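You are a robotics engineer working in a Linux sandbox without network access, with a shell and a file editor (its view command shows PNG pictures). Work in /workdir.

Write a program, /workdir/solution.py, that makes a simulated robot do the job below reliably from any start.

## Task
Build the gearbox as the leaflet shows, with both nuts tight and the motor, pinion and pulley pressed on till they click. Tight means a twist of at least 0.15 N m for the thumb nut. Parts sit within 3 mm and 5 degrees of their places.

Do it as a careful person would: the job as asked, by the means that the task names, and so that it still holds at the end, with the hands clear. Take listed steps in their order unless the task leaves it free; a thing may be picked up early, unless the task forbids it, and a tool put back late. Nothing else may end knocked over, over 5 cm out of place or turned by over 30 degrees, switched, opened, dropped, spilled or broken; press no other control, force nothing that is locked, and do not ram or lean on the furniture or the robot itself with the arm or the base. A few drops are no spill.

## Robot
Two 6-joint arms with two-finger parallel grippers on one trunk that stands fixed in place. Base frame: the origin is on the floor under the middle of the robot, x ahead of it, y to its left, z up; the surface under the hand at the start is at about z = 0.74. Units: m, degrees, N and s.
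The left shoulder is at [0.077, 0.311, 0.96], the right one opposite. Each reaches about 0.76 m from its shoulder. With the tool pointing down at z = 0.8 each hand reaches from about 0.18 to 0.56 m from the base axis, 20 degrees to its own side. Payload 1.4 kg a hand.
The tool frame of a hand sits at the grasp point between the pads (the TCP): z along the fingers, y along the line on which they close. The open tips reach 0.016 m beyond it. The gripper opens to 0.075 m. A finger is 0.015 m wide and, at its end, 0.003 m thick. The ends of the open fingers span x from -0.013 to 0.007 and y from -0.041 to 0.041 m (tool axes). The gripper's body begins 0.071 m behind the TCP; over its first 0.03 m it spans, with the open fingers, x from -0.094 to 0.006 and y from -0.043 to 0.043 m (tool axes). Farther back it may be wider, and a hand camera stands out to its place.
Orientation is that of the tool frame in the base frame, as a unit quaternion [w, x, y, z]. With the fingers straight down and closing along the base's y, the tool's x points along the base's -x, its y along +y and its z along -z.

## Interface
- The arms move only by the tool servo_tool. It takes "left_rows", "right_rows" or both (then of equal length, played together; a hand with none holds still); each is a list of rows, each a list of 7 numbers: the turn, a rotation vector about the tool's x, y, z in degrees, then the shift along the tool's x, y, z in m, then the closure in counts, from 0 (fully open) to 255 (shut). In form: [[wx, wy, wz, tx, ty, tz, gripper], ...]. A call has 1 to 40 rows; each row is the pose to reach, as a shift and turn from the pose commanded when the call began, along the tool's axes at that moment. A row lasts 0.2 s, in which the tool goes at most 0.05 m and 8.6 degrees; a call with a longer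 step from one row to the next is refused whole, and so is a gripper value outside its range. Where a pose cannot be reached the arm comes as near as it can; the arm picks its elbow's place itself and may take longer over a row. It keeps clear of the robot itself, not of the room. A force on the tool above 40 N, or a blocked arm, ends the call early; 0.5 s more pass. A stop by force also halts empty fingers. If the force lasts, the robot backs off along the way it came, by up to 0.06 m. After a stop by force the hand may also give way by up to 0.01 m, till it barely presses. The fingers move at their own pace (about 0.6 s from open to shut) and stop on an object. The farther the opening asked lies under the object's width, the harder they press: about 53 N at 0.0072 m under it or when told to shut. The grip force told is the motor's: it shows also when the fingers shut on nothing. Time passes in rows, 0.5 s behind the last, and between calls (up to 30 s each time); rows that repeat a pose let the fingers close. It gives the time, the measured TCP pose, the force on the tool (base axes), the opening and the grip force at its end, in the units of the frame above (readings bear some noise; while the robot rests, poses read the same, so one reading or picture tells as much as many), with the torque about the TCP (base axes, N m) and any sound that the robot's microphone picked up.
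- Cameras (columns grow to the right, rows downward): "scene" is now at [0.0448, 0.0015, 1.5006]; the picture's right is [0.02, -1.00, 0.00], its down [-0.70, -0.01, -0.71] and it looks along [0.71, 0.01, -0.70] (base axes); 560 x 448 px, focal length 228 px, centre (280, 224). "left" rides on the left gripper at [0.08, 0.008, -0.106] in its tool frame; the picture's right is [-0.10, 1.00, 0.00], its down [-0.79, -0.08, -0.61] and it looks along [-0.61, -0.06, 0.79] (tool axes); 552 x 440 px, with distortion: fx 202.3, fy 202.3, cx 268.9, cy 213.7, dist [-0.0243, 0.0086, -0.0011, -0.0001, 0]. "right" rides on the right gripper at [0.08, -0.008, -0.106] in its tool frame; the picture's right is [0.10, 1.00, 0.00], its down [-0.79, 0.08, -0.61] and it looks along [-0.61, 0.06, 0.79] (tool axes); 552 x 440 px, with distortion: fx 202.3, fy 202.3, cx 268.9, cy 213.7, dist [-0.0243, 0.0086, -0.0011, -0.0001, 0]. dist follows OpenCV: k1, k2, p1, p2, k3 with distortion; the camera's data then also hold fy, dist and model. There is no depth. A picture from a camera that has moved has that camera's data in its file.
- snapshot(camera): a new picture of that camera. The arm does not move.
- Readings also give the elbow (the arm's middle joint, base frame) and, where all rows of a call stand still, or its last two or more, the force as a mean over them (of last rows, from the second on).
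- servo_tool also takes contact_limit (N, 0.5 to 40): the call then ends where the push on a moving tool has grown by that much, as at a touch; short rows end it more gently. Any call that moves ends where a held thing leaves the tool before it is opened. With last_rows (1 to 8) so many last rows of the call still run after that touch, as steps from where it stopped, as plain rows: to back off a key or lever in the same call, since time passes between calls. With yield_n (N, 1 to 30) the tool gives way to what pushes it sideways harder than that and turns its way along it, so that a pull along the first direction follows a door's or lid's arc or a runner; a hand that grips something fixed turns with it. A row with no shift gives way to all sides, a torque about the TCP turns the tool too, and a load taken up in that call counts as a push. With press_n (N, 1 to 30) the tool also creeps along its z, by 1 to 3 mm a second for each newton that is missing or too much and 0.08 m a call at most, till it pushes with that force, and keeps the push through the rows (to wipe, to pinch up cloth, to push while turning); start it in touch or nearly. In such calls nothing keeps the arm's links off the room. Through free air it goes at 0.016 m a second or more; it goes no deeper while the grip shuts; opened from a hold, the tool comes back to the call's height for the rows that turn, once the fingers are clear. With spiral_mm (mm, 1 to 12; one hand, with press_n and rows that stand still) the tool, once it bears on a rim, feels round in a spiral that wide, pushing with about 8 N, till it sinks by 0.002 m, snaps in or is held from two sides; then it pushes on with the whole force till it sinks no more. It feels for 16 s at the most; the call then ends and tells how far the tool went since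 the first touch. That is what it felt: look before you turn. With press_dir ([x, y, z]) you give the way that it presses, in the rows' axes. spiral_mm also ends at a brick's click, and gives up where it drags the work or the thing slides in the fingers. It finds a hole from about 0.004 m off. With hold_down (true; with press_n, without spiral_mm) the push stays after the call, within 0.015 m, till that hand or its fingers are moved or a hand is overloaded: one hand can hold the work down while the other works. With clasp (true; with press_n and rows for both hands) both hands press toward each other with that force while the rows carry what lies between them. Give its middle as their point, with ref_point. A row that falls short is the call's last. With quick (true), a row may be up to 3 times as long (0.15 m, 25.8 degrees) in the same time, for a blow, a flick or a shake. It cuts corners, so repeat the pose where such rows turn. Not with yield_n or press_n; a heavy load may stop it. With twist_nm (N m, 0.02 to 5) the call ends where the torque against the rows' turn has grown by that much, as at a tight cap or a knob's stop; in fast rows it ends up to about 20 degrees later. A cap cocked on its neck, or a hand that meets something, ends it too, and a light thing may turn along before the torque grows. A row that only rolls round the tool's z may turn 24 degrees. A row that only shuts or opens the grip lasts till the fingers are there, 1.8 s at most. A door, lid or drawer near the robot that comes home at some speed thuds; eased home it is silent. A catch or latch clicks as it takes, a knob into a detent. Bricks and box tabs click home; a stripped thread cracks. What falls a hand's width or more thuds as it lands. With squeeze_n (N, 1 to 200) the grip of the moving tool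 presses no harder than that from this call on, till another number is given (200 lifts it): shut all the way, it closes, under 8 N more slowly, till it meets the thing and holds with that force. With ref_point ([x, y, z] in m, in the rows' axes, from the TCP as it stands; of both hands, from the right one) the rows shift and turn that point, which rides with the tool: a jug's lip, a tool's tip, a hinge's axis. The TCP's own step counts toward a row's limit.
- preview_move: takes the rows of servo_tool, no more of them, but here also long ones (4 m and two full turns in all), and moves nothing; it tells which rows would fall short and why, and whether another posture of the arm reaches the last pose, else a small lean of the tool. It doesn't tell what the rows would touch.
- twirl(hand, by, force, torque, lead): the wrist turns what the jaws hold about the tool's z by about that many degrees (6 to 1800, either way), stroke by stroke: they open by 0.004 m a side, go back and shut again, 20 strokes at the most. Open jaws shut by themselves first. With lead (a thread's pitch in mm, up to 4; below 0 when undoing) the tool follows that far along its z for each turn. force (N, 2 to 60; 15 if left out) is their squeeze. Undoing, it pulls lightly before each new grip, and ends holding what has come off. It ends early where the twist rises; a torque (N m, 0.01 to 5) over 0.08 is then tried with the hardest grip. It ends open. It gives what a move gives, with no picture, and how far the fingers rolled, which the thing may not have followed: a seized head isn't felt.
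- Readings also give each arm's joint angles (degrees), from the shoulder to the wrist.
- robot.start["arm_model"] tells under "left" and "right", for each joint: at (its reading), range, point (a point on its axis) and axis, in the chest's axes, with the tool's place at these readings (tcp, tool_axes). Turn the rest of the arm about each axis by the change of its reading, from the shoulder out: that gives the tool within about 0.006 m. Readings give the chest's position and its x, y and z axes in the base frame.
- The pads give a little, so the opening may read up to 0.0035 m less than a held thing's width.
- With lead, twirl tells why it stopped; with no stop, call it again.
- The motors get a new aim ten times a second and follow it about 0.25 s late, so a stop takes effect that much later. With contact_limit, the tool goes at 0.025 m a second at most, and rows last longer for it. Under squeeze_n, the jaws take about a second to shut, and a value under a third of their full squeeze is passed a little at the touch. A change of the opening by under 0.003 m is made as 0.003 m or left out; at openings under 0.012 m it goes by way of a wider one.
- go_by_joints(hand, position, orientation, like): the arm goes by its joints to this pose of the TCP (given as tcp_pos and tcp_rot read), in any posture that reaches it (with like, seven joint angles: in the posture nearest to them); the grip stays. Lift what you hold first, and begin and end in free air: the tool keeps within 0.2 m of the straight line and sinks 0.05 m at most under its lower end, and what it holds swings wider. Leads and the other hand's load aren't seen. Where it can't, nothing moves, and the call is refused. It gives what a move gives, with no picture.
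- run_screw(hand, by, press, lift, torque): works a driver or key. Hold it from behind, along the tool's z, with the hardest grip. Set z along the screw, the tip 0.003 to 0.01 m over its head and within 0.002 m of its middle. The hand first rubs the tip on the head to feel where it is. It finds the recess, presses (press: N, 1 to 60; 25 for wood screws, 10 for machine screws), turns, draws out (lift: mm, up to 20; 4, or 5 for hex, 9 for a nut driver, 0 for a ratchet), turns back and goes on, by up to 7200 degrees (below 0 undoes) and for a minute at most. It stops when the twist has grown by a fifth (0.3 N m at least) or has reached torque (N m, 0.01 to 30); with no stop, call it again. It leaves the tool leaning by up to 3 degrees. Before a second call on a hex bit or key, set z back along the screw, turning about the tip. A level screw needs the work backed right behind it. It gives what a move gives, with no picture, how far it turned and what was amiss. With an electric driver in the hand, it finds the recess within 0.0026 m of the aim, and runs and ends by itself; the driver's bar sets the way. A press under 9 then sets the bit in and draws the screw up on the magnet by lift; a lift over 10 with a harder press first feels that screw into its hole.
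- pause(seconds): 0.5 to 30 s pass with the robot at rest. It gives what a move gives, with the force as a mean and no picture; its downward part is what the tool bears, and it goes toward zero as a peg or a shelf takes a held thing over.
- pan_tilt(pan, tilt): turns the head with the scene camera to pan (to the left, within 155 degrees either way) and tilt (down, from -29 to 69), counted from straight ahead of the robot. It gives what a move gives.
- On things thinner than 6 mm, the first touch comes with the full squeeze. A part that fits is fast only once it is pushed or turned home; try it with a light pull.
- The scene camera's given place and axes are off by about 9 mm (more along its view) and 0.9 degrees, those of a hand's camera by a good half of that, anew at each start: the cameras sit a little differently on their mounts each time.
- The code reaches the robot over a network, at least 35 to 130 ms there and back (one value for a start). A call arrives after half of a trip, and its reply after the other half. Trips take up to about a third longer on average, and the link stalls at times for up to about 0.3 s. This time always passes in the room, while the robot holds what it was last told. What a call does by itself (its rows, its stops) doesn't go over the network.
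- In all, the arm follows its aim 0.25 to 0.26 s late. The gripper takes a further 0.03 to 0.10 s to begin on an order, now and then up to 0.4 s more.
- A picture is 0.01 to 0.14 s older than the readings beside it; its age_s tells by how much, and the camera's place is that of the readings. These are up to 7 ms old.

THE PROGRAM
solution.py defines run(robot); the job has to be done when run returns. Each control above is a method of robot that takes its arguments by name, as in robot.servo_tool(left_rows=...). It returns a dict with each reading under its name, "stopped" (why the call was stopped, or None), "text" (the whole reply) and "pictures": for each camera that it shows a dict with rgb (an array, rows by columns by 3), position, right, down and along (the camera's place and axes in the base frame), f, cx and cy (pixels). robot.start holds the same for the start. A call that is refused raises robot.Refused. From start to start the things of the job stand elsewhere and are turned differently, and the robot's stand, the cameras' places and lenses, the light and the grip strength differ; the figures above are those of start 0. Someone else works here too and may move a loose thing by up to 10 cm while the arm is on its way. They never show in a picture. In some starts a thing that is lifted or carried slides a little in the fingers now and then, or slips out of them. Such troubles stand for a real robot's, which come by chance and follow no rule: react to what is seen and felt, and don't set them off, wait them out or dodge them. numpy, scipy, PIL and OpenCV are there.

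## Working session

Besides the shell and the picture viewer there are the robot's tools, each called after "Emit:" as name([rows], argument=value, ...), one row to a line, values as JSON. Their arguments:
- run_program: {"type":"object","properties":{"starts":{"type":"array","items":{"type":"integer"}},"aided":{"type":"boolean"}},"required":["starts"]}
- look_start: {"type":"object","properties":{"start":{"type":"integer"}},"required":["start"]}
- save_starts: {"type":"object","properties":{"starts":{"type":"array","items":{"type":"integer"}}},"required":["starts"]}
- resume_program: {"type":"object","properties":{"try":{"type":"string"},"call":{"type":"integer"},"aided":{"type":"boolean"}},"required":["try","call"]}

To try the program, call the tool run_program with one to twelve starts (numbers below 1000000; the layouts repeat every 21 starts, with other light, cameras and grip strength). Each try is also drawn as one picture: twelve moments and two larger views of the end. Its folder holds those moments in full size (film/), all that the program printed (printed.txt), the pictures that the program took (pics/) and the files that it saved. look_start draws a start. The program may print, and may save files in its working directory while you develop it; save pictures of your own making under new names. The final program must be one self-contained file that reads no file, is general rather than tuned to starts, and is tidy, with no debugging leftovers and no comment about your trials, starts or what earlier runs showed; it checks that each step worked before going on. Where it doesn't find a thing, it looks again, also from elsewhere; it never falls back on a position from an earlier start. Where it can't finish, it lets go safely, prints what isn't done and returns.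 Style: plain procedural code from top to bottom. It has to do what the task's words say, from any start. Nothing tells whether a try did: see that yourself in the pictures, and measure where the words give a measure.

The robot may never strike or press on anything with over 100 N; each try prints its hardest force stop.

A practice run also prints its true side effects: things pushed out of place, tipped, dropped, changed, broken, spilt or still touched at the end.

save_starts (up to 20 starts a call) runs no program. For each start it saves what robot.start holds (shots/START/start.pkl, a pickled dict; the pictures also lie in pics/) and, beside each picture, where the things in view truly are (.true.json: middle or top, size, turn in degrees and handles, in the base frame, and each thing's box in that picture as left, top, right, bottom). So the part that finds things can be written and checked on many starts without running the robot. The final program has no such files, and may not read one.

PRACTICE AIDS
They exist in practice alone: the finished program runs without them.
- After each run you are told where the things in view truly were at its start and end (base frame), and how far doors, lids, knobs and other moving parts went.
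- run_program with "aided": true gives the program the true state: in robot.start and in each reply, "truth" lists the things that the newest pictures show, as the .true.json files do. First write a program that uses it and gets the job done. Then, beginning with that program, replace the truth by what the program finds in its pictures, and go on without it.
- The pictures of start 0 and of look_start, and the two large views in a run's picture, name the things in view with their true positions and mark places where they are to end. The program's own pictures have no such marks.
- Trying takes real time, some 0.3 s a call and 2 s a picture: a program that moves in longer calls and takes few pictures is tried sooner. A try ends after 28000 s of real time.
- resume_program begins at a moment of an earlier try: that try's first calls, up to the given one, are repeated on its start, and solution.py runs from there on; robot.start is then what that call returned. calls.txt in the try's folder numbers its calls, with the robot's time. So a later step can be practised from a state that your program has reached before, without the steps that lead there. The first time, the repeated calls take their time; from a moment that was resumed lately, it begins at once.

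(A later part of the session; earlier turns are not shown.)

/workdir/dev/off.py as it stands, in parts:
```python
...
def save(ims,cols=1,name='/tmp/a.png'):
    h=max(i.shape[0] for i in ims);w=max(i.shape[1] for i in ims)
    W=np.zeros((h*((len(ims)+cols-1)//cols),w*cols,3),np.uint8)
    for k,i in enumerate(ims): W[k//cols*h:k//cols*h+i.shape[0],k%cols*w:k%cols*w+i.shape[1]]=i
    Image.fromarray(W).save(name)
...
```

```bash
cd /workdir && cat src/d_motion.py src/e_search.py
```

```text
# ---------------------------------------------------------------- moving

job = {}
DRAG = np.radians([0.3, 0.8, 0.7, 0.5, 0.35, 0.25])


def call(name, **arguments):
    reply = getattr(job["robot"], name)(**arguments)
    for hand in HANDS:
        read_arm(hand, reply)
    job["reply"] = reply
    return reply


def take_view(camera):
    return make_view(camera, job["robot"].snapshot(camera=camera)["pictures"][camera])


def tool_at(place, heading, tilt, lean=0):
    """A tool pose: fingers down, tilted towards the heading and leant round it."""
    rotation = Rotation.from_euler("ZXY", (heading, lean, 180 - tilt), degrees=True)
    return pose(place, rotation.as_matrix())


def lifted(place, height):
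    return pose(UP * height) @ place


def angles_for(hand, goal, near=None):
    """The joint readings at which the tool truly stands at a bench pose, and the miss."""
    near = arms[hand]["angles"] if near is None else near
    errors = joint_errors(hand)
    angles, miss = backward(hand, where(None, "base") @ goal, near + errors)
    return angles - errors, miss


def jump(hand, goal):
    """Goes by the joints to a pose in the base frame; the aim is known exactly after it."""
    arm = arms[hand]
    angles = backward(hand, goal, arm["angles"])[0]
    call("go_by_joints", hand=hand, position=(goal[:3, 3] / 1000).tolist(),
         orientation=np.roll(Rotation.from_matrix(goal[:3, :3]).as_quat(), 1).tolist(),
         like=np.degrees(np.insert(angles, 2, 0)).tolist())
    arm["aim"] = angles


def between(start, end, share):
    rotation = turn(share * turn_vector(end @ inverse(start))) @ start[:3, :3]
    return pose(start[:3, 3] + share * (end[:3, 3] - start[:3, 3]), rotation)


def row_count(start, end, step, degrees):
    return max(np.linalg.norm(end[:3, 3] - start[:3, 3]) / step,
               np.degrees(np.linalg.norm(turn_vector(end @ inverse(start)))) / degrees)


def play(hand, aims, **options):
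    """Sends joint aims as rows. Returns whether they all ran."""
    arm = arms[hand]
    poses = [forward(hand, arm["aim"])[0]]
    for aim in aims:
        start, end = poses[-1], forward(hand, aim)[0]
        count = int(row_count(start, end, 48, 8.3)) + 1
        poses += [between(start, end, (i + 1) / count) for i in range(count)]
    closure = float(np.clip(255 * (1 - arm["opening"] / 75), 0, 255))
    for first in range(0, len(poses) - 1, 40):
        steps = [inverse(poses[first]) @ place for place in poses[first + 1:first + 41]]
        rows = [[*np.degrees(turn_vector(s)).tolist(), *(s[:3, 3] / 1000).tolist(), closure]
                for s in steps]
        reply = call("servo_tool", **{hand + "_rows": rows}, **options)
        if reply["stopped"] or "out of reach" in reply["text"]:
            arm["aim"] = arm["angles"]
            return False
    arm["aim"] = aims[-1]
    return True


def led(hand, path, gain=6):
    """Aims that lead a joint path by the friction's dead band, in each joint's direction."""
    arm, aims = arms[hand], []
    lead = arm["aim"] - arm["angles"]
    for before, angles in zip([arm["angles"]] + path, path):
        lead = np.clip(lead + gain * (angles - before), *arm["drag"])
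        aims.append(angles + lead)
    return aims


def learn_drag(hand, before, planned):
    """Joints that have just moved show where their dead band ends."""
    arm = arms[hand]
    lead, moved = arm["aim"] - arm["angles"], arm["angles"] - before
    for side, sign in enumerate((-1, 1)):
        edge = arm["drag"][side]
        slid = (sign * moved > np.radians(0.15)) & (np.abs(planned - edge) < 0.1 * DRAG)
        edge += 0.7 * (lead - edge) * (slid | (sign * (lead - edge) > 0))


def joint_path(hand, waypoints, step):
    """Joint readings along straight stretches through bench poses, easing in and out."""
    poses = [where(hand)] + list(waypoints)
    ends = np.cumsum([0] + [row_count(a, b, step, step / 4.5) + 1e-6 for a, b in zip(poses, poses[1:])])
    count = int(ends[-1] + min(3, 2 * np.sqrt(ends[-1]))) + 1
    speeds = np.minimum(np.minimum(np.arange(1, count + 1), np.arange(count, 0, -1) ** 1.5 / 2), 3)
    path = [arms[hand]["angles"]]
    for mark in np.cumsum(speeds) / speeds.sum() * ends[-1]:
        i = min(np.searchsorted(ends, mark), len(ends) - 1)
        goal = between(poses[i - 1], poses[i], (mark - ends[i - 1]) / (ends[i] - ends[i - 1]))
        path.append(angles_for(hand, goal, path[-1])[0])
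    return path[1:]


def move(hand, *waypoints, step=30):
    """Moves through free air."""
    arm = arms[hand]
    path = joint_path(hand, waypoints, step)
    aims = led(hand, path)
    before = ([arm["angles"]] + path)[max(0, len(path) - 4)]
    done = play(hand, aims)
    if done:
        learn_drag(hand, before, aims[-1] - path[-1])
    return done


def set_opening(hand, opening):
    arms[hand]["opening"] = opening
    play(hand, [arms[hand]["aim"]] * 2)


# ---------------------------------------------------------------- finding things

class Failure(Exception):
    """A step that did not work out."""


def find_board(start):
    """Places the robot on the bench by the green board in the head camera's picture."""
    for pan, tilt in ((0, 50), (30, 50), (-30, 50), (0, 65), (0, 30)):
        call("pan_tilt", pan=pan, tilt=tilt)
        picture = job["robot"].snapshot(camera="scene")["pictures"]["scene"]
        view, eye = make_view("scene", picture), camera_pose(picture)
        set_up_camera("scene", "base", eye, 1.8)
        green = cv2.morphologyEx(view["green"].astype(np.uint8), cv2.MORPH_OPEN, np.ones((3, 3)))
        count, labels, stats, _ = cv2.connectedComponentsWithStats(green)
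        for label in sorted(range(1, count), key=lambda i: -stats[i, cv2.CC_STAT_AREA])[:4]:
            sight = rays(view, eye, np.argwhere(labels == label)[:, ::-1] * 1.0)
            spots = eye[:3, 3] + sight * ((765 - eye[2, 3]) / np.minimum(sight[:, 2:], -0.05))
            middle, sides, angle = cv2.minAreaRect(spots[:, :2].astype(np.float32))
            if abs(max(sides) - 600) > 70 or abs(min(sides) - 290) > 50:
                continue
            heading = (angle + (90 if sides[0] > sides[1] else 0) + 90) % 180 - 90
            bench = pose((*middle, 765)) @ yawed(heading)
            set_frame("base", None, inverse(bench), spread((15, 15, 6), (0.2, 0.2, 1.5)))
            if agreement(fit(view), "board")[0] > 0.4:
                return
    raise Failure("the board is not to be seen")


def set_up(robot):
    job.update(robot=robot)
    frames["board"] = dict(parent=None, local=pose(), solids=board())
    set_frame("base", None, pose(), spread(0, 0))
    set_frame("plate", None, pose((-5, 2.5, 0)), spread((1, 1, 0), (0, 0, 0.4)), plate())
    for hand in HANDS:
        set_up_hand(hand, robot.start)
        arms[hand].update(opening=75, drag=np.array([-DRAG, DRAG]))
    for hand, side in zip(HANDS, (1, -1)):
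        jump(hand, tool_at((330, side * 400, 1000), 0, 25))
    find_board(robot.start)


SHAPES = part_shapes()
PALE = ("steel", "grey")


def template(name):
    """Points in a part (x away from the eye) with their stuff and weight, and points beside it."""
    solids, inner = SHAPES[name], []
    for shape in solids:
        (radius, _, half_height), middle = shape["half"], shape["middle"]
        weight = radius * (half_height + radius / 3) * (0.3 if shape["stuff"] == "mirror" else 1)
        for level in (-0.7, 0, 0.7):
            for x, y in np.vstack([circle(max(radius - 2, 0), 6), [(0, 0)]]):
                inner.append(((x, y, middle[2] + level * half_height), shape["stuff"], weight))
    widest = max(solids, key=lambda shape: shape["half"][1])
    low, high = widest["middle"][2] + widest["half"][2] * np.array([-1, 1])
    if widest["half"][1] < 20:
        high = max(shape["corners"][:, 2].max() for shape in solids if shape["half"][1] > 5)
    outer = [(x, y, z) for x, y in circle(widest["half"][1] + 4, 10)
             for z in ([high + 1] if x > 1 else [low - 1] if x < -1 else np.linspace(low, high, 3))]
    return inner, outer


def template_score(view, name, spots):
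    """How well a part standing at each spot explains the picture, and how well the spot shows."""
    inner, outer = template(name)
    local = np.array([point for point, _, _ in inner] + outer)
    away = unit((spots - view["eye"][:3, 3]) * (1, 1, 0))[:, None]
    points = spots[:, None] + local[:, :1] * away + local[:, 1:2] * np.cross(UP, away) + local[:, 2:] * UP
    pixels = project(view, view["eye"], points)
    shown = in_picture(view, pixels, 2)
    column, row = np.moveaxis(np.where(shown[..., None], pixels + 0.5, 0).astype(int), -1, 0)
    shown &= view["depth"][row, column] > np.linalg.norm(points - view["eye"][:3, 3], axis=2) - 15
    stuffs = [stuff for _, stuff, _ in inner]
    maps = {stuff: likeness(view["tint"], stuff) for stuff in set(stuffs)}
    alike = np.stack([maps[stuff][row[:, i], column[:, i]] for i, stuff in enumerate(stuffs)], 1)
    explained = view["explained"][row, column]
    taken = view["covered"][row, column] & (explained | (stuffs[-1] in PALE))
    inside = shown[:, :len(inner)] & ~(taken[:, :len(inner)] & (alike > 0.2))
    strange = (shown & ~explained)[:, len(inner):].mean(1)
    weights = np.array([weight for _, _, weight in inner])
    weights /= weights.sum()
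    return (alike * inside) @ weights - 0.6 * strange, inside @ weights


def explain(view, left_out=()):
    """Notes how far the known things let the eye see, and which pixels they account for."""
    solids, size = scenery(left_out), view["green"].shape
    pixels = np.argwhere(np.ones((size[0] // 2, size[1] // 2)))[:, ::-1] * 2.0
    depth, hit, _ = cast(view["eye"][:3, 3], rays(view, view["eye"], pixels), solids, 0.8)
    stuff = np.array([shape["stuff"] for _, _, shape in solids] + ["room"])[hit]
    depth[np.isin(stuff, ("hand", "finger", "lens"))] = 0
    view["depth"], stuff = (a.reshape(size[0] // 2, -1).repeat(2, 0).repeat(2, 1) for a in (depth, stuff))
    view["covered"], view["explained"] = ~np.isin(stuff, ("board", "room")), view["green"].copy()
    for kind in COLOURS:
        own = stuff == kind
        view["explained"][own] |= likeness(view["tint"][own], kind) > 0.15


def best_spot(views, name, spots):
    scores, shown = np.sum([template_score(view, name, spots) for view in views], 0)
    scores /= np.maximum(shown, 0.8) + 0.1
    return spots[scores.argmax()], scores.max()


def grid(middle, half_x, half_y, step):
    x, y = np.mgrid[-half_x:half_x + 0.1:step, -half_y:half_y + 0.1:step]
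    return np.c_[x.ravel(), y.ravel(), 0 * x.ravel()] + middle


def search(views, name):
    """The likeliest place of an upright part on the board, with its score."""
    spots = grid((0, 0, 0), 144, 300, 4)
    spots[(np.abs(spots - where("plate")[:3, 3])[:, :2] < (35, 107)).all(1), 2] = 8
    spot = best_spot(views, name, spots)[0]
    found = [best_spot(views, name, grid(spot, 5, 5, 1))]
    if name == "pinion":
        spot, score = best_spot(views, name, grid(PEG, 1, 1, 1))
        found.append((spot, score + 0.1))
    spot, score = max(found, key=lambda item: item[1])
    return pose(spot), score


def search_bridge(views):
    """The likeliest pose of the bridge bar, from a plan of the metal that nothing explains."""
    spots = grid((0, 0, 13), 170, 320, 2)
    plan, seen = np.zeros((2, len(spots)), np.float32)
    for view in views:
        pixels = project(view, view["eye"], spots)
        shown = in_picture(view, pixels, 2)
        column, row = np.where(shown[:, None], pixels + 0.5, 0).astype(int).T
        shown &= view["depth"][row, column] > np.linalg.norm(spots - view["eye"][:3, 3], axis=1) - 15
        plan += shown * likeness(view["tint"][row, column], "metal") * ~view["explained"][row, column]
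        seen += shown
    plan = (plan / np.maximum(seen, 1)).reshape(171, 321)
    found = []
    for heading in range(-90, 90, 3):
        x, y, _ = np.abs(carried(yawed(-heading), grid((0, 0, 0), 120, 120, 2))).T
        inside, near = (x < 10) & (y < 104), (x < 22) & (y < 118)
        kernel = (inside - 0.4 * (near & ~inside)) / inside.sum()
        match = cv2.filter2D(plan, -1, kernel.reshape(121, 121), borderType=cv2.BORDER_CONSTANT)
        found.append((pose(spots[match.argmax()] - 3 * UP) @ yawed(heading), match.max()))
    return max(found, key=lambda item: item[1])
```

```bash
cd /workdir && cat src/f_plan.py src/g_skills.py dev/hooks.py dev/off.py dev/x2.py
```

```text
# ---------------------------------------------------------------- planning

TIP = np.array([6.7, 0, 16])
SIDE = {"left": 1, "right": -1}
OTHER = {"left": "right", "right": "left"}

# width: between the pads; low: the fingertips' height on the part; y, seat: its place on the
# plate; entry: the height at which it meets its pin; pressed: whether it has to click home.
PARTS = {
    "motor": dict(width=20, low=16, y=POCKET, seat=8, entry=21, pressed=True),
    "pinion": dict(width=12.5, low=2.5, y=POCKET, seat=33, entry=42, pressed=True),
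    "long spacer": dict(width=12, low=9, y=AXLE_1, seat=8, entry=41),
    "short spacer": dict(width=12, low=3, y=AXLE_2, seat=8, entry=33),
    "red gear": dict(width=11, low=25, y=AXLE_4, seat=11, entry=31.5),
    "blue gear": dict(width=45, low=6.5, y=AXLE_3, seat=11, entry=28),
    "yellow gear": dict(width=41, low=6.5, y=AXLE_2, seat=19, entry=33),
    "white gear": dict(width=37, low=6.5, y=AXLE_1, seat=27, entry=41),
    "first sleeve": dict(width=14, low=24, y=PILLAR, seat=8, entry=64),
    "second sleeve": dict(width=14, low=24, y=-PILLAR, seat=8, entry=64),
    "bridge": dict(width=22, low=-3, y=0, seat=48, entry=64),
    "first nut": dict(width=24, low=4, y=PILLAR, seat=53, entry=64),
    "second nut": dict(width=24, low=4, y=-PILLAR, seat=53, entry=64),
    "pulley": dict(width=36, low=2, y=AXLE_4, seat=54, entry=61, pressed=True),
}


def seat_of(name):
    return where("plate") @ pose((0, PARTS[name]["y"], PARTS[name]["seat"]))


def hand_solids(hand, tool, opening):
    solids = [(hand, tool, shape) for shape in frames[hand]["solids"]]
    for side in (-1, 1):
        place = tool @ pose((0, side * opening / 2, 0))
        solids += [(hand, place, shape) for shape in frames[hand, side]["solids"]]
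    return solids


def obstacles(*left_out):
    """The solids on the bench, without the hands and what they hold."""
    held = [name for name, frame in frames.items() if frame["parent"] in HANDS]
    return scenery((*HANDS, *held, *left_out))


def gap_between(place, shape, other_place, other):
    points = carried(inverse(other_place) @ place, shape["ribs"])
    return (points @ other["planes"][:, :3].T + other["planes"][:, 3]).max(1).min()


def clearance(moving, still, enough=10.0):
    """The least distance between two sets of solids, up to what is enough."""
    middles = np.array([carried(place, shape["middle"]) for _, place, shape in still])
    radii = np.array([shape["radius"] for _, _, shape in still])
    for _, place, shape in moving:
        apart = (carried(inverse(place), middles) @ shape["planes"][:, :3].T
                 + shape["planes"][:, 3]).max(1) - radii
        for i in np.flatnonzero(apart < enough):
            enough = min(enough, gap_between(place, shape, *still[i][1:]),
                         gap_between(*still[i][1:], place, shape))
    return enough


def ease(hand, tool):
    """How many degrees the arm stays from its joints' ends and from full stretch at a pose."""
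    start = np.radians([0, 30, 80, 35, 90, 0])
    angles, miss = angles_for(hand, tool, start)
    low, high = arms[hand]["limits"].T
    margins = np.degrees(np.minimum(angles - low, high - angles))
    return -90 if miss > 0.5 else min(margins[2] - 20, 4 * (margins.min() - 6))


def grip_pose(name, heading, tilt, lean=0, along=0):
    """The tool's pose on an upright part, with the fingertips just short of its axis."""
    tool = tool_at((0, 0, 0), heading, tilt, lean)
    tips = carried(yawed(heading), (-1.5, 0, PARTS[name]["low"])) + (0, along, 0)
    return pose(tips - carried(tool, TIP), tool[:3, :3])


def plan_grip(hand, name):
    """The grip that leaves the most room and reach at the part and at its seat."""
    width, here, seat = PARTS[name]["width"], where(name), seat_of(name)
    round_part = name != "motor"
    if round_part:
        here = pose(here[:3, 3])
    around = obstacles(name)
    loose = [solid for solid in around if solid[2]["stuff"] != "board"]
    plans = []
    for heading in range(-100, 61, 10):
        heading *= SIDE[hand]
        if not round_part and 30 < abs(heading) != 90:
            continue
        for tilt in (28, 34, 40, 46):
            grip = grip_pose(name, heading, tilt)
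            reach = min(ease(hand, here @ grip), ease(hand, seat @ grip),
                        ease(hand, lifted(seat @ grip, 45)))
            if reach < 5:
                continue
            room = min(clearance(hand_solids(hand, here @ grip, width + 14), loose, 6),
                       clearance(hand_solids(hand, seat @ grip, width + 5), loose, 6))
            worth = room + min(reach, 40) / 12 - abs(tilt - 32) / 6 - abs(heading + SIDE[hand] * 20) / 50
            plans.append((worth, heading, tilt, room, reach))
    return max(plans, default=None)


def plan_watch(hand, target, heading, working):
    """A pose from which a hand's camera sees a point from aside, clear of the working hand."""
    side, mount = -SIDE[hand], frames[hand + " camera"]["local"]
    around, choices = obstacles(), []
    for bearing in range(10, 91, 10):
        apart = abs(side * bearing - heading)
        for distance in (150, 180, 210, 250):
            for rise in (40, 70, 100):
                for aside in (-45, -32, -18, 0, 20):
                    cost = distance / 30 + abs(min(apart, 110) - 70) / 12 + rise / 40 + abs(aside + 25) / 40
                    choices.append((cost, bearing, distance, rise, aside))
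    for _, bearing, distance, rise, aside in sorted(choices):
        eye = target + carried(yawed(side * bearing), (-distance, 0, rise))
        tool = tool_at((0, 0, 0), side * (bearing + aside), 42)
        tool = pose(eye - carried(tool, mount[:3, 3]), tool[:3, :3])
        solids = hand_solids(hand, tool, 75)
        sight = unit(target + [(0, 0, 0), (0, 0, 15), (12, 0, 5), (-12, 0, 5), (0, 12, 5), (0, -12, 5)] - eye)
        if (np.isinf(cast(eye, sight, solids)[0]).all() and clearance(solids, working, 28) >= 28
                and clearance(solids, around, 18) >= 18 and ease(hand, tool) > 5):
            return tool
    return None


# ---------------------------------------------------------------- looking and travelling

def look(hand):
    """Takes a picture with a hand's camera and corrects the filter by it."""
    view = take_view(hand)
    slot = frames[hand]["slot"]
    belief["covariance"][slot, slot] += np.diag(np.repeat([0, np.radians(0.02)], 6) ** 2)
    memory = remembered()
    for attempt in range(3):
        recall(memory)
        belief["covariance"][slot, slot] += np.diag(np.repeat([0, np.radians(attempt / 2)], 6) ** 2)
        first = attempt == 2 or not arms[hand].get("aligned")
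        view["edges"] = fit(view, coarse_step(view) if first else None)
        shares, counts = np.array([agreement(view["edges"], name) for name in ("board", "plate")]).T
        if shares @ counts > 0.5 * counts.sum():
            arms[hand]["aligned"] = True
            return view
    recall(memory)
    view["edges"], view["eye"] = None, where(view["frame"])
    return view


def load_of(hand):
    return [name for name, frame in frames.items() if frame["parent"] == hand and name in PARTS]


def solids_at(hand, tool):
    """The hand and what it holds, with the tool at a pose."""
    solids = hand_solids(hand, tool, arms[hand]["gap"])
    for name in load_of(hand):
        solids += [(name, tool @ frames[name]["local"], shape) for shape in SHAPES[name]]
    return solids


def travel(hand, goal):
    """Goes up, across as low as is safe, and down to a pose."""
    start = where(hand)
    around = obstacles() + solids_at(OTHER[hand], where(OTHER[hand]))
    count = int(row_count(start, goal, 20, 10)) + 2
    for extra in range(0, 160, 12):
        height = max(start[2, 3], goal[2, 3]) + extra
        rise, fall = lifted(start, height - start[2, 3]), lifted(goal, height - goal[2, 3])
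        if all(clearance(solids_at(hand, between(rise, fall, share)), around, 14) >= 14
               for share in np.linspace(0, 1, count)):
            return move(hand, rise, rise, fall, fall, goal)
    raise Failure("the way is blocked")


def settle(hand, goal, across=0.8, upright=1.5, tries=6):
    """Corrects the tool till it stands at a pose within the given millimetres."""
    for _ in range(tries):
        miss = goal[:3, 3] - where(hand)[:3, 3]
        if np.hypot(*miss[:2]) < across and abs(miss[2]) < upright:
            return True
        play(hand, led(hand, [angles_for(hand, goal)[0]], 1))
    return False


ORDER = ("bridge", "red gear", "blue gear", "yellow gear", "pulley", "pinion", "white gear",
         "long spacer", "first sleeve", "second sleeve", "first nut", "second nut", "motor",
         "short spacer")


def survey():
    views = []
    for hand in HANDS:
        move(hand, tool_at((-110, SIDE[hand] * 190, 135), -SIDE[hand] * 20, 30))
        views.append(look(hand))
        move(hand, tool_at((-50, SIDE[hand] * 200, 130), SIDE[hand] * 10, 30))
        views.append(look(hand))
    for name in ORDER:
        for view in views:
            explain(view)
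        place, score = search_bridge(views) if name == "bridge" else search(views, name)
        note(name, place[:3, 3], score)
        set_frame(name, None, place, spread((3, 3, 0), (0, 0, 3 * (name in ("bridge", "motor")))), SHAPES[name])


# ---- development logging
import pickle as _pk, time as _tm, traceback as _tb
np.set_printoptions(precision=2,suppress=True,linewidth=220)
_LOG=[];_TXT=open('dev.txt','w',buffering=1)
def note(*a): print('[%d %.0f]'%(len(_LOG),job.get('reply',{}).get('clock',0)),*a,file=_TXT)
class _Spy:
    def __init__(s,robot): s.r=robot;s.start=robot.start;s.Refused=robot.Refused;s.f=open('log.pkl','wb');s.add('start',{},robot.start)
    def add(s,n,k,r):
        r=dict(r)
        if n!='start' and 'pictures' in r: r['pictures']={c:{a:b for a,b in p.items() if a!='rgb'} for c,p in r['pictures'].items()}
        _LOG.append(n);_pk.dump((n,k,r,{h:arms[h].get('aim') for h in arms}),s.f);s.f.flush()
        if 'truth' in r: job['truth']=r['truth']
    def __getattr__(s,n):
        def f(**k):
            r=getattr(s.r,n)(**k);s.add(n,k,r)
            if r.get('stopped') or 'reach' in r.get('text',''): note('STOP',r.get('stopped'),[l for l in r['text'].split('\n') if 'reach' in l])
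            return r
        return f
# offline helpers
import sys,pickle,glob,json,time,os
from PIL import Image
def load_src(names='abc'):
    src=''.join(open(f).read() for f in sorted(glob.glob('/workdir/src/[%s]_*.py'%names)))
    open('/tmp/lib.py','w').write(src)
    exec(compile(src,'/tmp/lib.py','exec'),globals())
load_src(os.environ.get('SRC','a-g'))
np.set_printoptions(precision=2,suppress=True,linewidth=200)
TRUE={'blue gear':(-85,245,0),'white gear':(-3,245,0),'yellow gear':(79,245,0),'motor':(-95,165,0),'pinion':(-35,165,8),'long spacer':(25,165,0),'short spacer':(85,165,0),'bridge':(100,2.5,10),
 'first nut':(-95,-170,0),'second nut':(-35,-170,0),'first sleeve':(25,-170,0),'second sleeve':(85,-170,0),'red gear':(-85,-245,0),'pulley':(10,-245,0)}
def draw(view,edges,k=3,crop=None):
    im=cv2.resize((np.clip(view['light'],0,1)**(1/2.2)*255).astype(np.uint8),None,fx=k,fy=k,interpolation=cv2.INTER_CUBIC)
    eye=where(view['frame']);pl=[where(n) for n in frames]
    X=np.array([carried(pl[f],l) for f,l in zip(edges['frame'],edges['local'])]).reshape(-1,3)
    for p,r in zip(project(view,eye,X),edges.get('miss',np.zeros(len(X)))):
        col=(0,255,255) if abs(r)<.4 else (255,255,0) if abs(r)<1 else (255,0,0)
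        cv2.circle(im,tuple(np.round(((p+.5)*k-.5)*16).astype(int)),12,col,-1,cv2.LINE_AA,4)
    if 'scene' not in view['frame']: im=im[::-1,::-1]
    if crop: im=im[crop[1]*k:crop[3]*k,crop[0]*k:crop[2]*k]
    return im
def save(ims,cols=1,name='/tmp/a.png'):
    h=max(i.shape[0] for i in ims);w=max(i.shape[1] for i in ims)
    W=np.zeros((h*((len(ims)+cols-1)//cols),w*cols,3),np.uint8)
    for k,i in enumerate(ims): W[k//cols*h:k//cols*h+i.shape[0],k%cols*w:k%cols*w+i.shape[1]]=i
    Image.fromarray(W).save(name)
def true_world(start):
    frames.clear();arms.clear();belief['covariance']=np.zeros((0,0))
    frames['board']=dict(parent=None,local=pose(),solids=board())
    set_frame('base',None,pose((-550,-25,-765)),spread(5,(.2,.2,.5)))
    set_frame('plate',None,pose((-5,2.5,0)),spread((1,1,0),(0,0,.3)),plate())
    for h in HANDS:set_up_hand(h,start)
    for n,s in part_shapes().items(): set_frame(n,None,pose(TRUE[n]),spread((1,1,0),(0,0,1 if n in('bridge','motor') else 0)),s)
def read_log(run):
    L=[];f=open(glob.glob(f'/workdir/runs/{run}*/log.pkl')[0],'rb')
    while True:
        try:L.append(pickle.load(f))
        except EOFError:return L
def picture(run,i,L):
    n,k,r,_=L[i];c=k['camera'];fs=sorted(glob.glob(f'/workdir/runs/{run}*/pics/*_{c}.png'))
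    fs=[f for f in fs if not os.path.basename(f).startswith('000')]
    j=sum(1 for x in L[1:i] if c in x[2].get('pictures',{}))
    return dict(r['pictures'][c],rgb=np.array(Image.open(fs[j]).convert('RGB')))
def run(robot):
    robot=_Spy(robot);set_up(robot)
    survey()
    h='left';arm=arms[h]
    for spot,az in(((-80,60),-20),((50,-30),-30)):
        arm['opening']=0
        g=grip_pose('pulley',az,33);g[2,3]-=2
        goal=pose((*spot,0))@g
        if spot[0]>0: goal=pose((-5+20,-30,8))@g
        travel(h,lifted(goal,12));look(h);settle(h,lifted(goal,4));look(h)
        q0=angles_for(h,goal)[0]
        for d in list(range(0,90,5)):
            play(h,[angles_for(h,lifted(goal,-d))[0]]*2)
            r=job['reply'];F=np.array(r[h+'_ft_force'])
            note('push',d,'tip',carried(where(h),TIP),'lead',np.degrees(arm['aim']-arm['angles']),'F',F,'M',r[h+'_moment'])
            if d%15==0:
                T0=where(h);look(h);T=where(h);note('  seen',carried(T,TIP),np.degrees(turn_vector(T@inverse(T0))))
            if np.linalg.norm(F)>24 or np.linalg.norm(carried(where(h),TIP)[:2]-carried(goal,TIP)[:2])>12: break
        for d in range(d,-10,-10):
            play(h,[angles_for(h,lifted(goal,-d))[0]]*2);r=job['reply']
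            note('back',d,'tip',carried(where(h),TIP),'lead',np.degrees(arm['aim']-arm['angles']),'F',r[h+'_ft_force'])
        move(h,lifted(goal,30));look(h)
    # joint moves for fine positioning
    goal=tool_at((-5,40,100),-30,33);travel(h,goal)
    for it in range(10):
        q=angles_for(h,goal)[0];before=arm['angles']
        aim=led(h,[q],2)[0];t=job['reply']['clock']
        try: jump(h,forward(h,aim)[0])
        except robot.Refused as e: note('refused',e);break
        note('jump',goal[:3,3]-where(h)[:3,3],np.degrees(arm['aim']-arm['angles']),job['reply']['clock']-t)
    r=call('servo_tool',left_rows=[[0,0,0,0,0,0,255]]*3);note(r['text'])
```

View /workdir/start0/pics/000_scene.png

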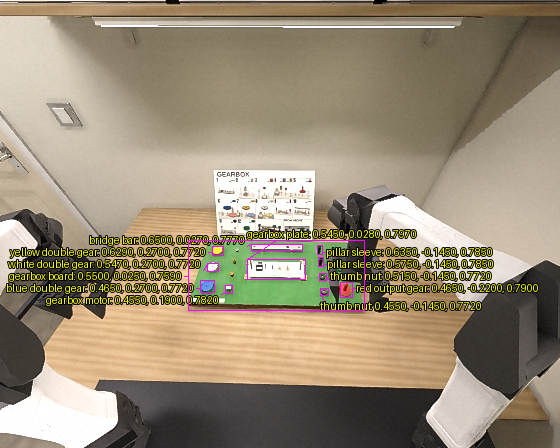

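```bash
cd /workdir && ls runs/008_start5 runs/008_start5/pics runs/008_start5/film && cat runs/008_start5/dev.txt | cut -c1-200 | head -90; cat dev/u7.py; ls shots/0 shots/0/pics; cat shots/0/pics/000_scene.true.json | head -c 3500
```

```text
runs/008_start5:
calls.txt
dev.txt
film
film.png
log.pkl
pics
printed.txt
solution.py

runs/008_start5/film:
00_0s.png
01_3s.png
02_16s.png
03_31s.png
04_37s.png
05_43s.png
06_55s.png
07_60s.png
08_66s.png
09_72s.png
10_82s.png
11_87s.png

runs/008_start5/pics:
000_left.json
000_left.png
000_right.json
000_right.png
000_scene.json
000_scene.png
004_scene.json
004_scene.png
006_left.json
006_left.png
009_left.json
009_left.png
011_right.json
011_right.png
014_right.json
014_right.png
017_left.json
017_left.png
021_left.json
021_left.png
023_left.json
023_left.png
028_left.json
028_left.png
033_left.json
033_left.png
040_left.json
040_left.png
042_left.json
042_left.png
049_left.json
049_left.png
051_left.json
051_left.png
056_left.json
056_left.png
061_left.json
061_left.png
070_left.json
070_left.png
[13 16] bridge [102.   2.  10.] 0.6463845
[13 16] red gear [ -86. -245.    0.] 0.7466101258963753
[13 16] blue gear [-84. 244.   0.] 0.8756249862697136
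[13 16] yellow gear [ 79. 245.   0.] 0.8894287816861958
[13 16] pulley [   7. -243.    0.] 0.8185978680396904
[13 16] pinion [-36. 165.   8.] 0.9001545934506395
[13 16] white gear [  0. 245.   0.] 0.941910685357514
[13 16] long spacer [ 26. 165.   0.] 0.8231270556593243
[13 16] first sleeve [  92. -169.    0.] 0.5081394888536747
[13 16] second sleeve [ 116. -210.    0.] 0.46829370544718246
[13 16] first nut [ -34. -169.    0.] 0.5264857894705498
[13 16] second nut [ -97. -171.    0.] 0.4901048332878717
[13 16] motor [ 116. -124.    0.] 0.9319158800373332
[13 16] short spacer [ 88. 165.   0.] 0.8716377365280782
[20 36] push 0 tip [-81.44  61.19   2.8 ] lead [ 0.1   0.38  0.17 -0.66  0.11  0.14] F [-2.5  1.6  0.6] M [0.01, 0.02, -0.02]
[21 36]   seen [-81.74  60.73   2.86] [-0.05  0.01 -0.12]
[22 37] push 5 tip [-80.15  59.77   0.98] lead [ 0.03  0.77  0.14 -0.52  0.14  0.2 ] F [-2.4  0.9  2.4] M [-0.02, 0.04, -0.01]
[23 38] push 10 tip [-78.71  59.35   0.89] lead [ 0.08  1.33  0.42 -1.11  0.21  0.25] F [-1.8  1.2  2.8] M [0.0, 0.09, -0.03]
[24 40] push 15 tip [-77.03  58.07   0.81] lead [ 0.06  1.93  0.49 -1.26  0.27  0.25] F [-1.8  1.2  5. ] M [0.03, 0.06, 0.03]
[25 40]   seen [-76.71  58.13   0.98] [-0.02 -0.03  0.04]
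[26 41] push 20 tip [-74.12  57.19   0.94] lead [ 0.1   2.46  0.69 -1.36  0.17  0.2 ] F [-2.6  2.   7.7] M [0.01, 0.03, 0.0]
[27 42] push 25 tip [-71.72  55.72   0.82] lead [ 0.08  3.01  0.76 -1.33  0.21  0.23] F [-4.3  2.2  9.7] M [0.0, -0.01, 0.02]
[28 43] push 30 tip [-69.    54.13   0.89] lead [ 0.05  3.61  0.65 -0.96  0.16  0.27] F [-4.3  3.2 12.2] M [-0.02, -0.04, 0.01]
[29 43]   seen [-68.5   53.82   1.01] [-0.09 -0.    0.06]
[30 45] back 30 tip [-67.7   53.52   0.92] lead [ 0.07  3.39  1.06 -1.1   0.2   0.19] F [-5.1, 2.6, 11.5]
[31 46] back 20 tip [-67.5   53.93   1.12] lead [0.13 1.93 0.87 0.55 0.2  0.13] F [-1.6, 0.4, 6.2]
[32 47] back 10 tip [-67.49  54.03   1.47] lead [0.13 0.59 0.46 2.42 0.16 0.14] F [1.3, -1.1, 0.6]
[33 48] back 0 tip [-74.08  58.16   1.58] lead [ 0.21 -0.28  0.1   1.87  0.19  0.21] F [2.5, -1.1, -1.9]
[44 59] push 0 tip [ 14.1  -29.18  10.29] lead [-0.02  0.09  0.34 -0.41 -0.13  0.11] F [ 2.5 -1.  -0.4] M [-0.03, -0.02, 0.01]
[45 59]   seen [ 13.73 -29.48  10.31] [ 0.    0.03 -0.02]
[46 60] push 5 tip [ 16.33 -29.54  10.28] lead [ 0.09  0.58  0.28 -0.23 -0.03  0.12] F [ 6.6 -3.7 -0.5] M [0.07, 0.06, -0.01]
[47 62] push 10 tip [ 16.03 -30.69   8.44] lead [-0.04  0.89  0.36 -0.52 -0.12  0.02] F [-0.7  0.9  3.1] M [0.02, 0.07, -0.02]
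[48 62] push 15 tip [ 17.08 -30.72   8.46] lead [ 0.03  1.38  0.45 -0.82 -0.03  0.09] F [-2.6  1.7  3.1] M [0.06, 0.07, 0.05]
[49 62]   seen [ 16.56 -31.35   8.83] [-0.   -0.02 -0.06]
[50 64] push 20 tip [ 18.64 -32.29   8.73] lead [-0.04  1.78  0.67 -0.93 -0.09  0.01] F [-1.2  0.9  3.7] M [0.06, 0.03, 0.03]
[51 65] push 25 tip [ 20.22 -33.75   8.33] lead [-0.09  2.12  0.86 -0.98 -0.1   0.11] F [-1.   0.   5.2] M [0.07, 0.02, -0.01]
[52 66] push 30 tip [ 22.6  -34.79   8.28] lead [-0.08  2.5   1.   -0.9  -0.2  -0.06] F [-2.6  1.   5.4] M [0.06, 0.03, 0.04]
[53 66]   seen [ 22.37 -34.81   8.88] [-0.09 -0.02 -0.07]
[54 68] push 35 tip [ 23.85 -35.88   8.58] lead [-0.05  3.23  0.54 -0.59  0.03  0.09] F [-7.   3.8  7.8] M [-0.01, -0.05, 0.02]
[55 69] back 35 tip [ 23.85 -35.88   8.58] lead [-0.05  3.22  0.55 -0.59  0.03  0.09] F [-7.1, 4.2, 8.4]
[56 70] back 25 tip [ 23.83 -36.09   8.84] lead [-0.06  2.07  0.62  0.39  0.06  0.07] F [-6.4, 4.2, 4.8]
[57 71] back 15 tip [ 23.52 -36.49   9.33] lead [-0.15  1.15  0.24  1.66 -0.09  0.02] F [-9.7, 5.8, 3.3]
[58 72] back 5 tip [ 22.44 -35.06   9.52] lead [-0.06  0.12  0.26  2.08  0.01  0.06] F [-0.9, 0.1, 0.9]
[59 73] back -5 tip [ 18.7  -32.69  10.14] lead [-0.06 -0.41 -0.43  2.27 -0.07 -0.01] F [1.8, -2.2, -1.1]
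[63 78] jump [-3.84  2.1  -3.23] [-0.28 -1.06 -0.13 -0.45 -0.33 -0.33] 0.8000000000000114
[64 79] jump [-3.67  0.87 -3.19] [-0.15 -1.    0.46 -0.27 -0.23 -0.36] 0.8999999999999915
[65 80] jump [-3.26  1.83 -3.24] [-0.01 -0.91  0.28 -0.17 -0.15 -0.12] 0.7999999999999972
[66 80] jump [-2.6   0.7  -2.64] [-0.09 -0.98  0.38 -0.06 -0.27  0.07] 0.9000000000000057
[67 81] jump [-3.17  1.51 -3.32] [ 0.02 -0.92  0.34 -0.44 -0.25 -0.15] 0.7999999999999972
[68 82] jump [-3.07  1.72 -3.52] [ 0.04 -0.91  0.36 -0.35 -0.07 -0.23] 0.9000000000000057
[69 83] jump [-3.07  1.74 -3.66] [-0.04 -0.84  0.25 -0.23  0.   -0.01] 0.7999999999999972
[70 84] jump [-2.49  0.4  -2.63] [-0.11 -0.7  -0.19  0.31 -0.11  0.09] 0.9000000000000057
[71 85] jump [ 0.42  0.49 -1.58] [-0.06 -0.61  0.14 -0.01 -0.25 -0.08] 0.7999999999999972
[72 86] jump [-2.82  1.11 -2.63] [-0.12 -0.89  0.23 -0.51 -0.06 -0.09] 0.8999999999999915
[73 87] clock: 86.8
left_tcp_pos: [0.5499, 0.0691, 0.8581]
left_tcp_rot: [0.238, 0.216, 0.944, -0.078]
left_ft_force: [3.3, -2.2, -1.1]
left_mean force: [2.42, -1.41, -0.47]
left_moment: [0.06, -0.01, 0.03]
left_finger_gap: 0.0
left_finger_force: 40.6
left_joint angles: [24.3, 47.9, 0.0, 66.6, 36.5, 86.8, -0.6]
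left_elbow: [0.2571, 0.211, 1.1369]
right_tcp_pos: [0.5026, -0.1684, 0.8996]
right_tcp_rot: [0.28, 0.116, 0.953, -0.01]
right_ft_force: [-2.3, -0.9, -0.3]
right_mean force: [-1.58, -0.68, -0.17]
right_moment: [0.0, -0.01, 0.05]
right_finger_gap: 0.0751
right_finger_force: 0.1
right_joint angles: [19.2, 25.7, 0.0, 94.1, 30.8, 104.7, 29.3]
right_elbow: [0.187, -0.256, 1.1978]
left joints allow a turn about the tool's z of: [120.0, -120.0]
chest position: [0.0, 0.0, 0.9598]
chest axes: [[1.0, 0.0, 0.0], [0.0, 1.0, 0.0], [0.0, 0.0, 1.0]]
head pan, tilt: [0.0, 50.1]
from off import *
order=['bridge','red gear','blue gear','yellow gear','pulley','pinion','white gear','long spacer','first sleeve','second sleeve','first nut','second nut','motor','short spacer']
for st in eval(sys.argv[1]):
    run=f'007_start{st}';L=read_log(run);true_world(L[0][2]);seen=set()
    for n in order: del frames[n]
    V=[];inl=[]
    for i,(n,k,r,c) in enumerate(L[:17]):
        if n=='snapshot' and k['camera']!='scene':
            h=k['camera'];v=make_view(h,picture(run,i,L))
            E=fit(v,None if h in seen else coarse_step(v));seen.add(h);inl.append(np.mean(np.abs(E['miss'])<.7));V.append((v,remembered(),{a:arms[a]['angles'] for a in HANDS}))
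        elif 'left_tcp_pos' in r and i:
            for h in HANDS:read_arm(h,r)
    out=[];t=time.time();found={}
    for n in order:
        vs=[]
        for v,mem,ang in (V[0],V[3]):
            recall(mem)
            for a in HANDS:arms[a]['angles']=ang[a]
            for m,sp in found.items(): set_frame(m,None,pose(sp),spread(1,0),SHAPES[m])
            explain(v);vs.append(v)
        sp,sc=search(vs,n) if n!='bridge' else search_bridge(vs);sp=sp[:3,3];found[n]=sp
        e=min((sp-TRUE[m] for m in TRUE if m.split()[-1]==n.split()[-1] and (m==n or n[0] in 'fs' and 'spacer' not in n)),key=np.linalg.norm)
        out.append('%s %.2f(%d,%d,%d)'%(n[:3],sc,*e))
    print(st,np.round(inl,2),'%.0fs'%(time.time()-t),' '.join(out))
shots/0:
pics
start.pkl

shots/0/pics:
000_left.json
000_left.png
000_left.true.json
000_right.json
000_right.png
000_right.true.json
000_scene.json
000_scene.png
000_scene.true.json
{"time_s": 0.0, "things": [{"name": "white double gear", "centre": [0.547, 0.27, 0.772], "size": [0.036, 0.036, 0.014], "yaw": -90.0, "tilt": 0, "foot_top_z": [0.765, 0.779], "box": [207, 263, 218, 271]}, {"name": "yellow double gear", "centre": [0.629, 0.27, 0.772], "size": [0.04, 0.04, 0.014], "yaw": -90.0, "tilt": 0, "foot_top_z": [0.765, 0.779], "box": [212, 246, 223, 255]}, {"name": "blue double gear", "centre": [0.465, 0.27, 0.772], "size": [0.044, 0.044, 0.014], "yaw": -90.0, "tilt": 0, "foot_top_z": [0.765, 0.779], "box": [200, 280, 214, 292]}, {"name": "red output gear", "centre": [0.465, -0.22, 0.79], "size": [0.048, 0.048, 0.05], "yaw": -90.0, "tilt": 0, "foot_top_z": [0.765, 0.815], "box": [340, 282, 352, 297]}, {"name": "long spacer", "centre": [0.575, 0.19, 0.774], "size": [0.012, 0.012, 0.019], "yaw": -90.0, "tilt": 0, "foot_top_z": [0.765, 0.784]}, {"name":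 "pillar sleeve", "centre": [0.575, -0.145, 0.785], "size": [0.014, 0.014, 0.04], "yaw": -90.0, "tilt": 0, "foot_top_z": [0.765, 0.805], "box": [318, 257, 323, 266]}, {"name": "pillar sleeve", "centre": [0.635, -0.145, 0.785], "size": [0.014, 0.014, 0.04], "yaw": -90.0, "tilt": 0, "foot_top_z": [0.765, 0.805], "box": [317, 245, 322, 254]}, {"name": "bridge bar", "centre": [0.65, 0.027, 0.777], "size": [0.209, 0.022, 0.005], "yaw": -90.0, "tilt": 0, "foot_top_z": [0.775, 0.78], "box": [251, 244, 302, 250]}, {"name": "gearbox motor", "centre": [0.455, 0.19, 0.782], "size": [0.02, 0.015, 0.034], "yaw": -90.0, "tilt": 0, "foot_top_z": [0.765, 0.799], "box": [225, 285, 232, 293]}, {"name": "pinion gear", "centre": [0.515, 0.19, 0.778], "size": [0.012, 0.012, 0.01], "yaw": -90.0, "tilt": 0, "foot_top_z": [0.773, 0.783]}, {"name": "thumb nut", "centre": [0.455, -0.145, 0.772], "size": [0.024, 0.024, 0.014], "yaw": -90.0, "tilt": 0, "foot_top_z": [0.765, 0.779], "box": [320, 288, 328, 295]}, {"name": "thumb nut", "centre": [0.515, -0.145, 0.772], "size": [0.024, 0.024, 0.014], "yaw": -90.0, "tilt": 0, "foot_top_z": [0.765, 0.779], "box": [319, 273, 326, 280]}, {"name": "output pulley", "centre": [0.56, -0.22, 0.771], "size": [0.036, 0.036, 0.012], "yaw": -90.0, "tilt": 0, "foot_top_z": [0.765, 0.777]}, {"name": "gearbox plate", "centre": [0.545, 0.028, 0.797], "size": [0.215, 0.07, 0.064], "yaw": -90.0, "tilt": 0, "foot_top_z": [0.765, 0.829], "box": [247, 259, 305, 279]}, {"name": "gearbox board", "centre": [0.55, 0.025, 0.759], "size": [0.6, 0.29, 0.039], "yaw": -90.0, "tilt": 0, "foot_top_z": [0.74, 0.779], "box": [188, 240, 364, 310]}]}
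```

```bash
cd /workdir && python3 -c "
from PIL import Image
import numpy as np
fs=['006_left','009_left','011_right','014_right']
ims=[Image.open('runs/008_start5/pics/%s.png'%f).rotate(180).resize((828,660),Image.BICUBIC) for f in fs]
W=Image.new('RGB',(1656,1320))
for k,i in enumerate(ims):W.paste(i,(k%2*828,k//2*660))
W.save('/tmp/a.png')"
```

```text
(no output)
```

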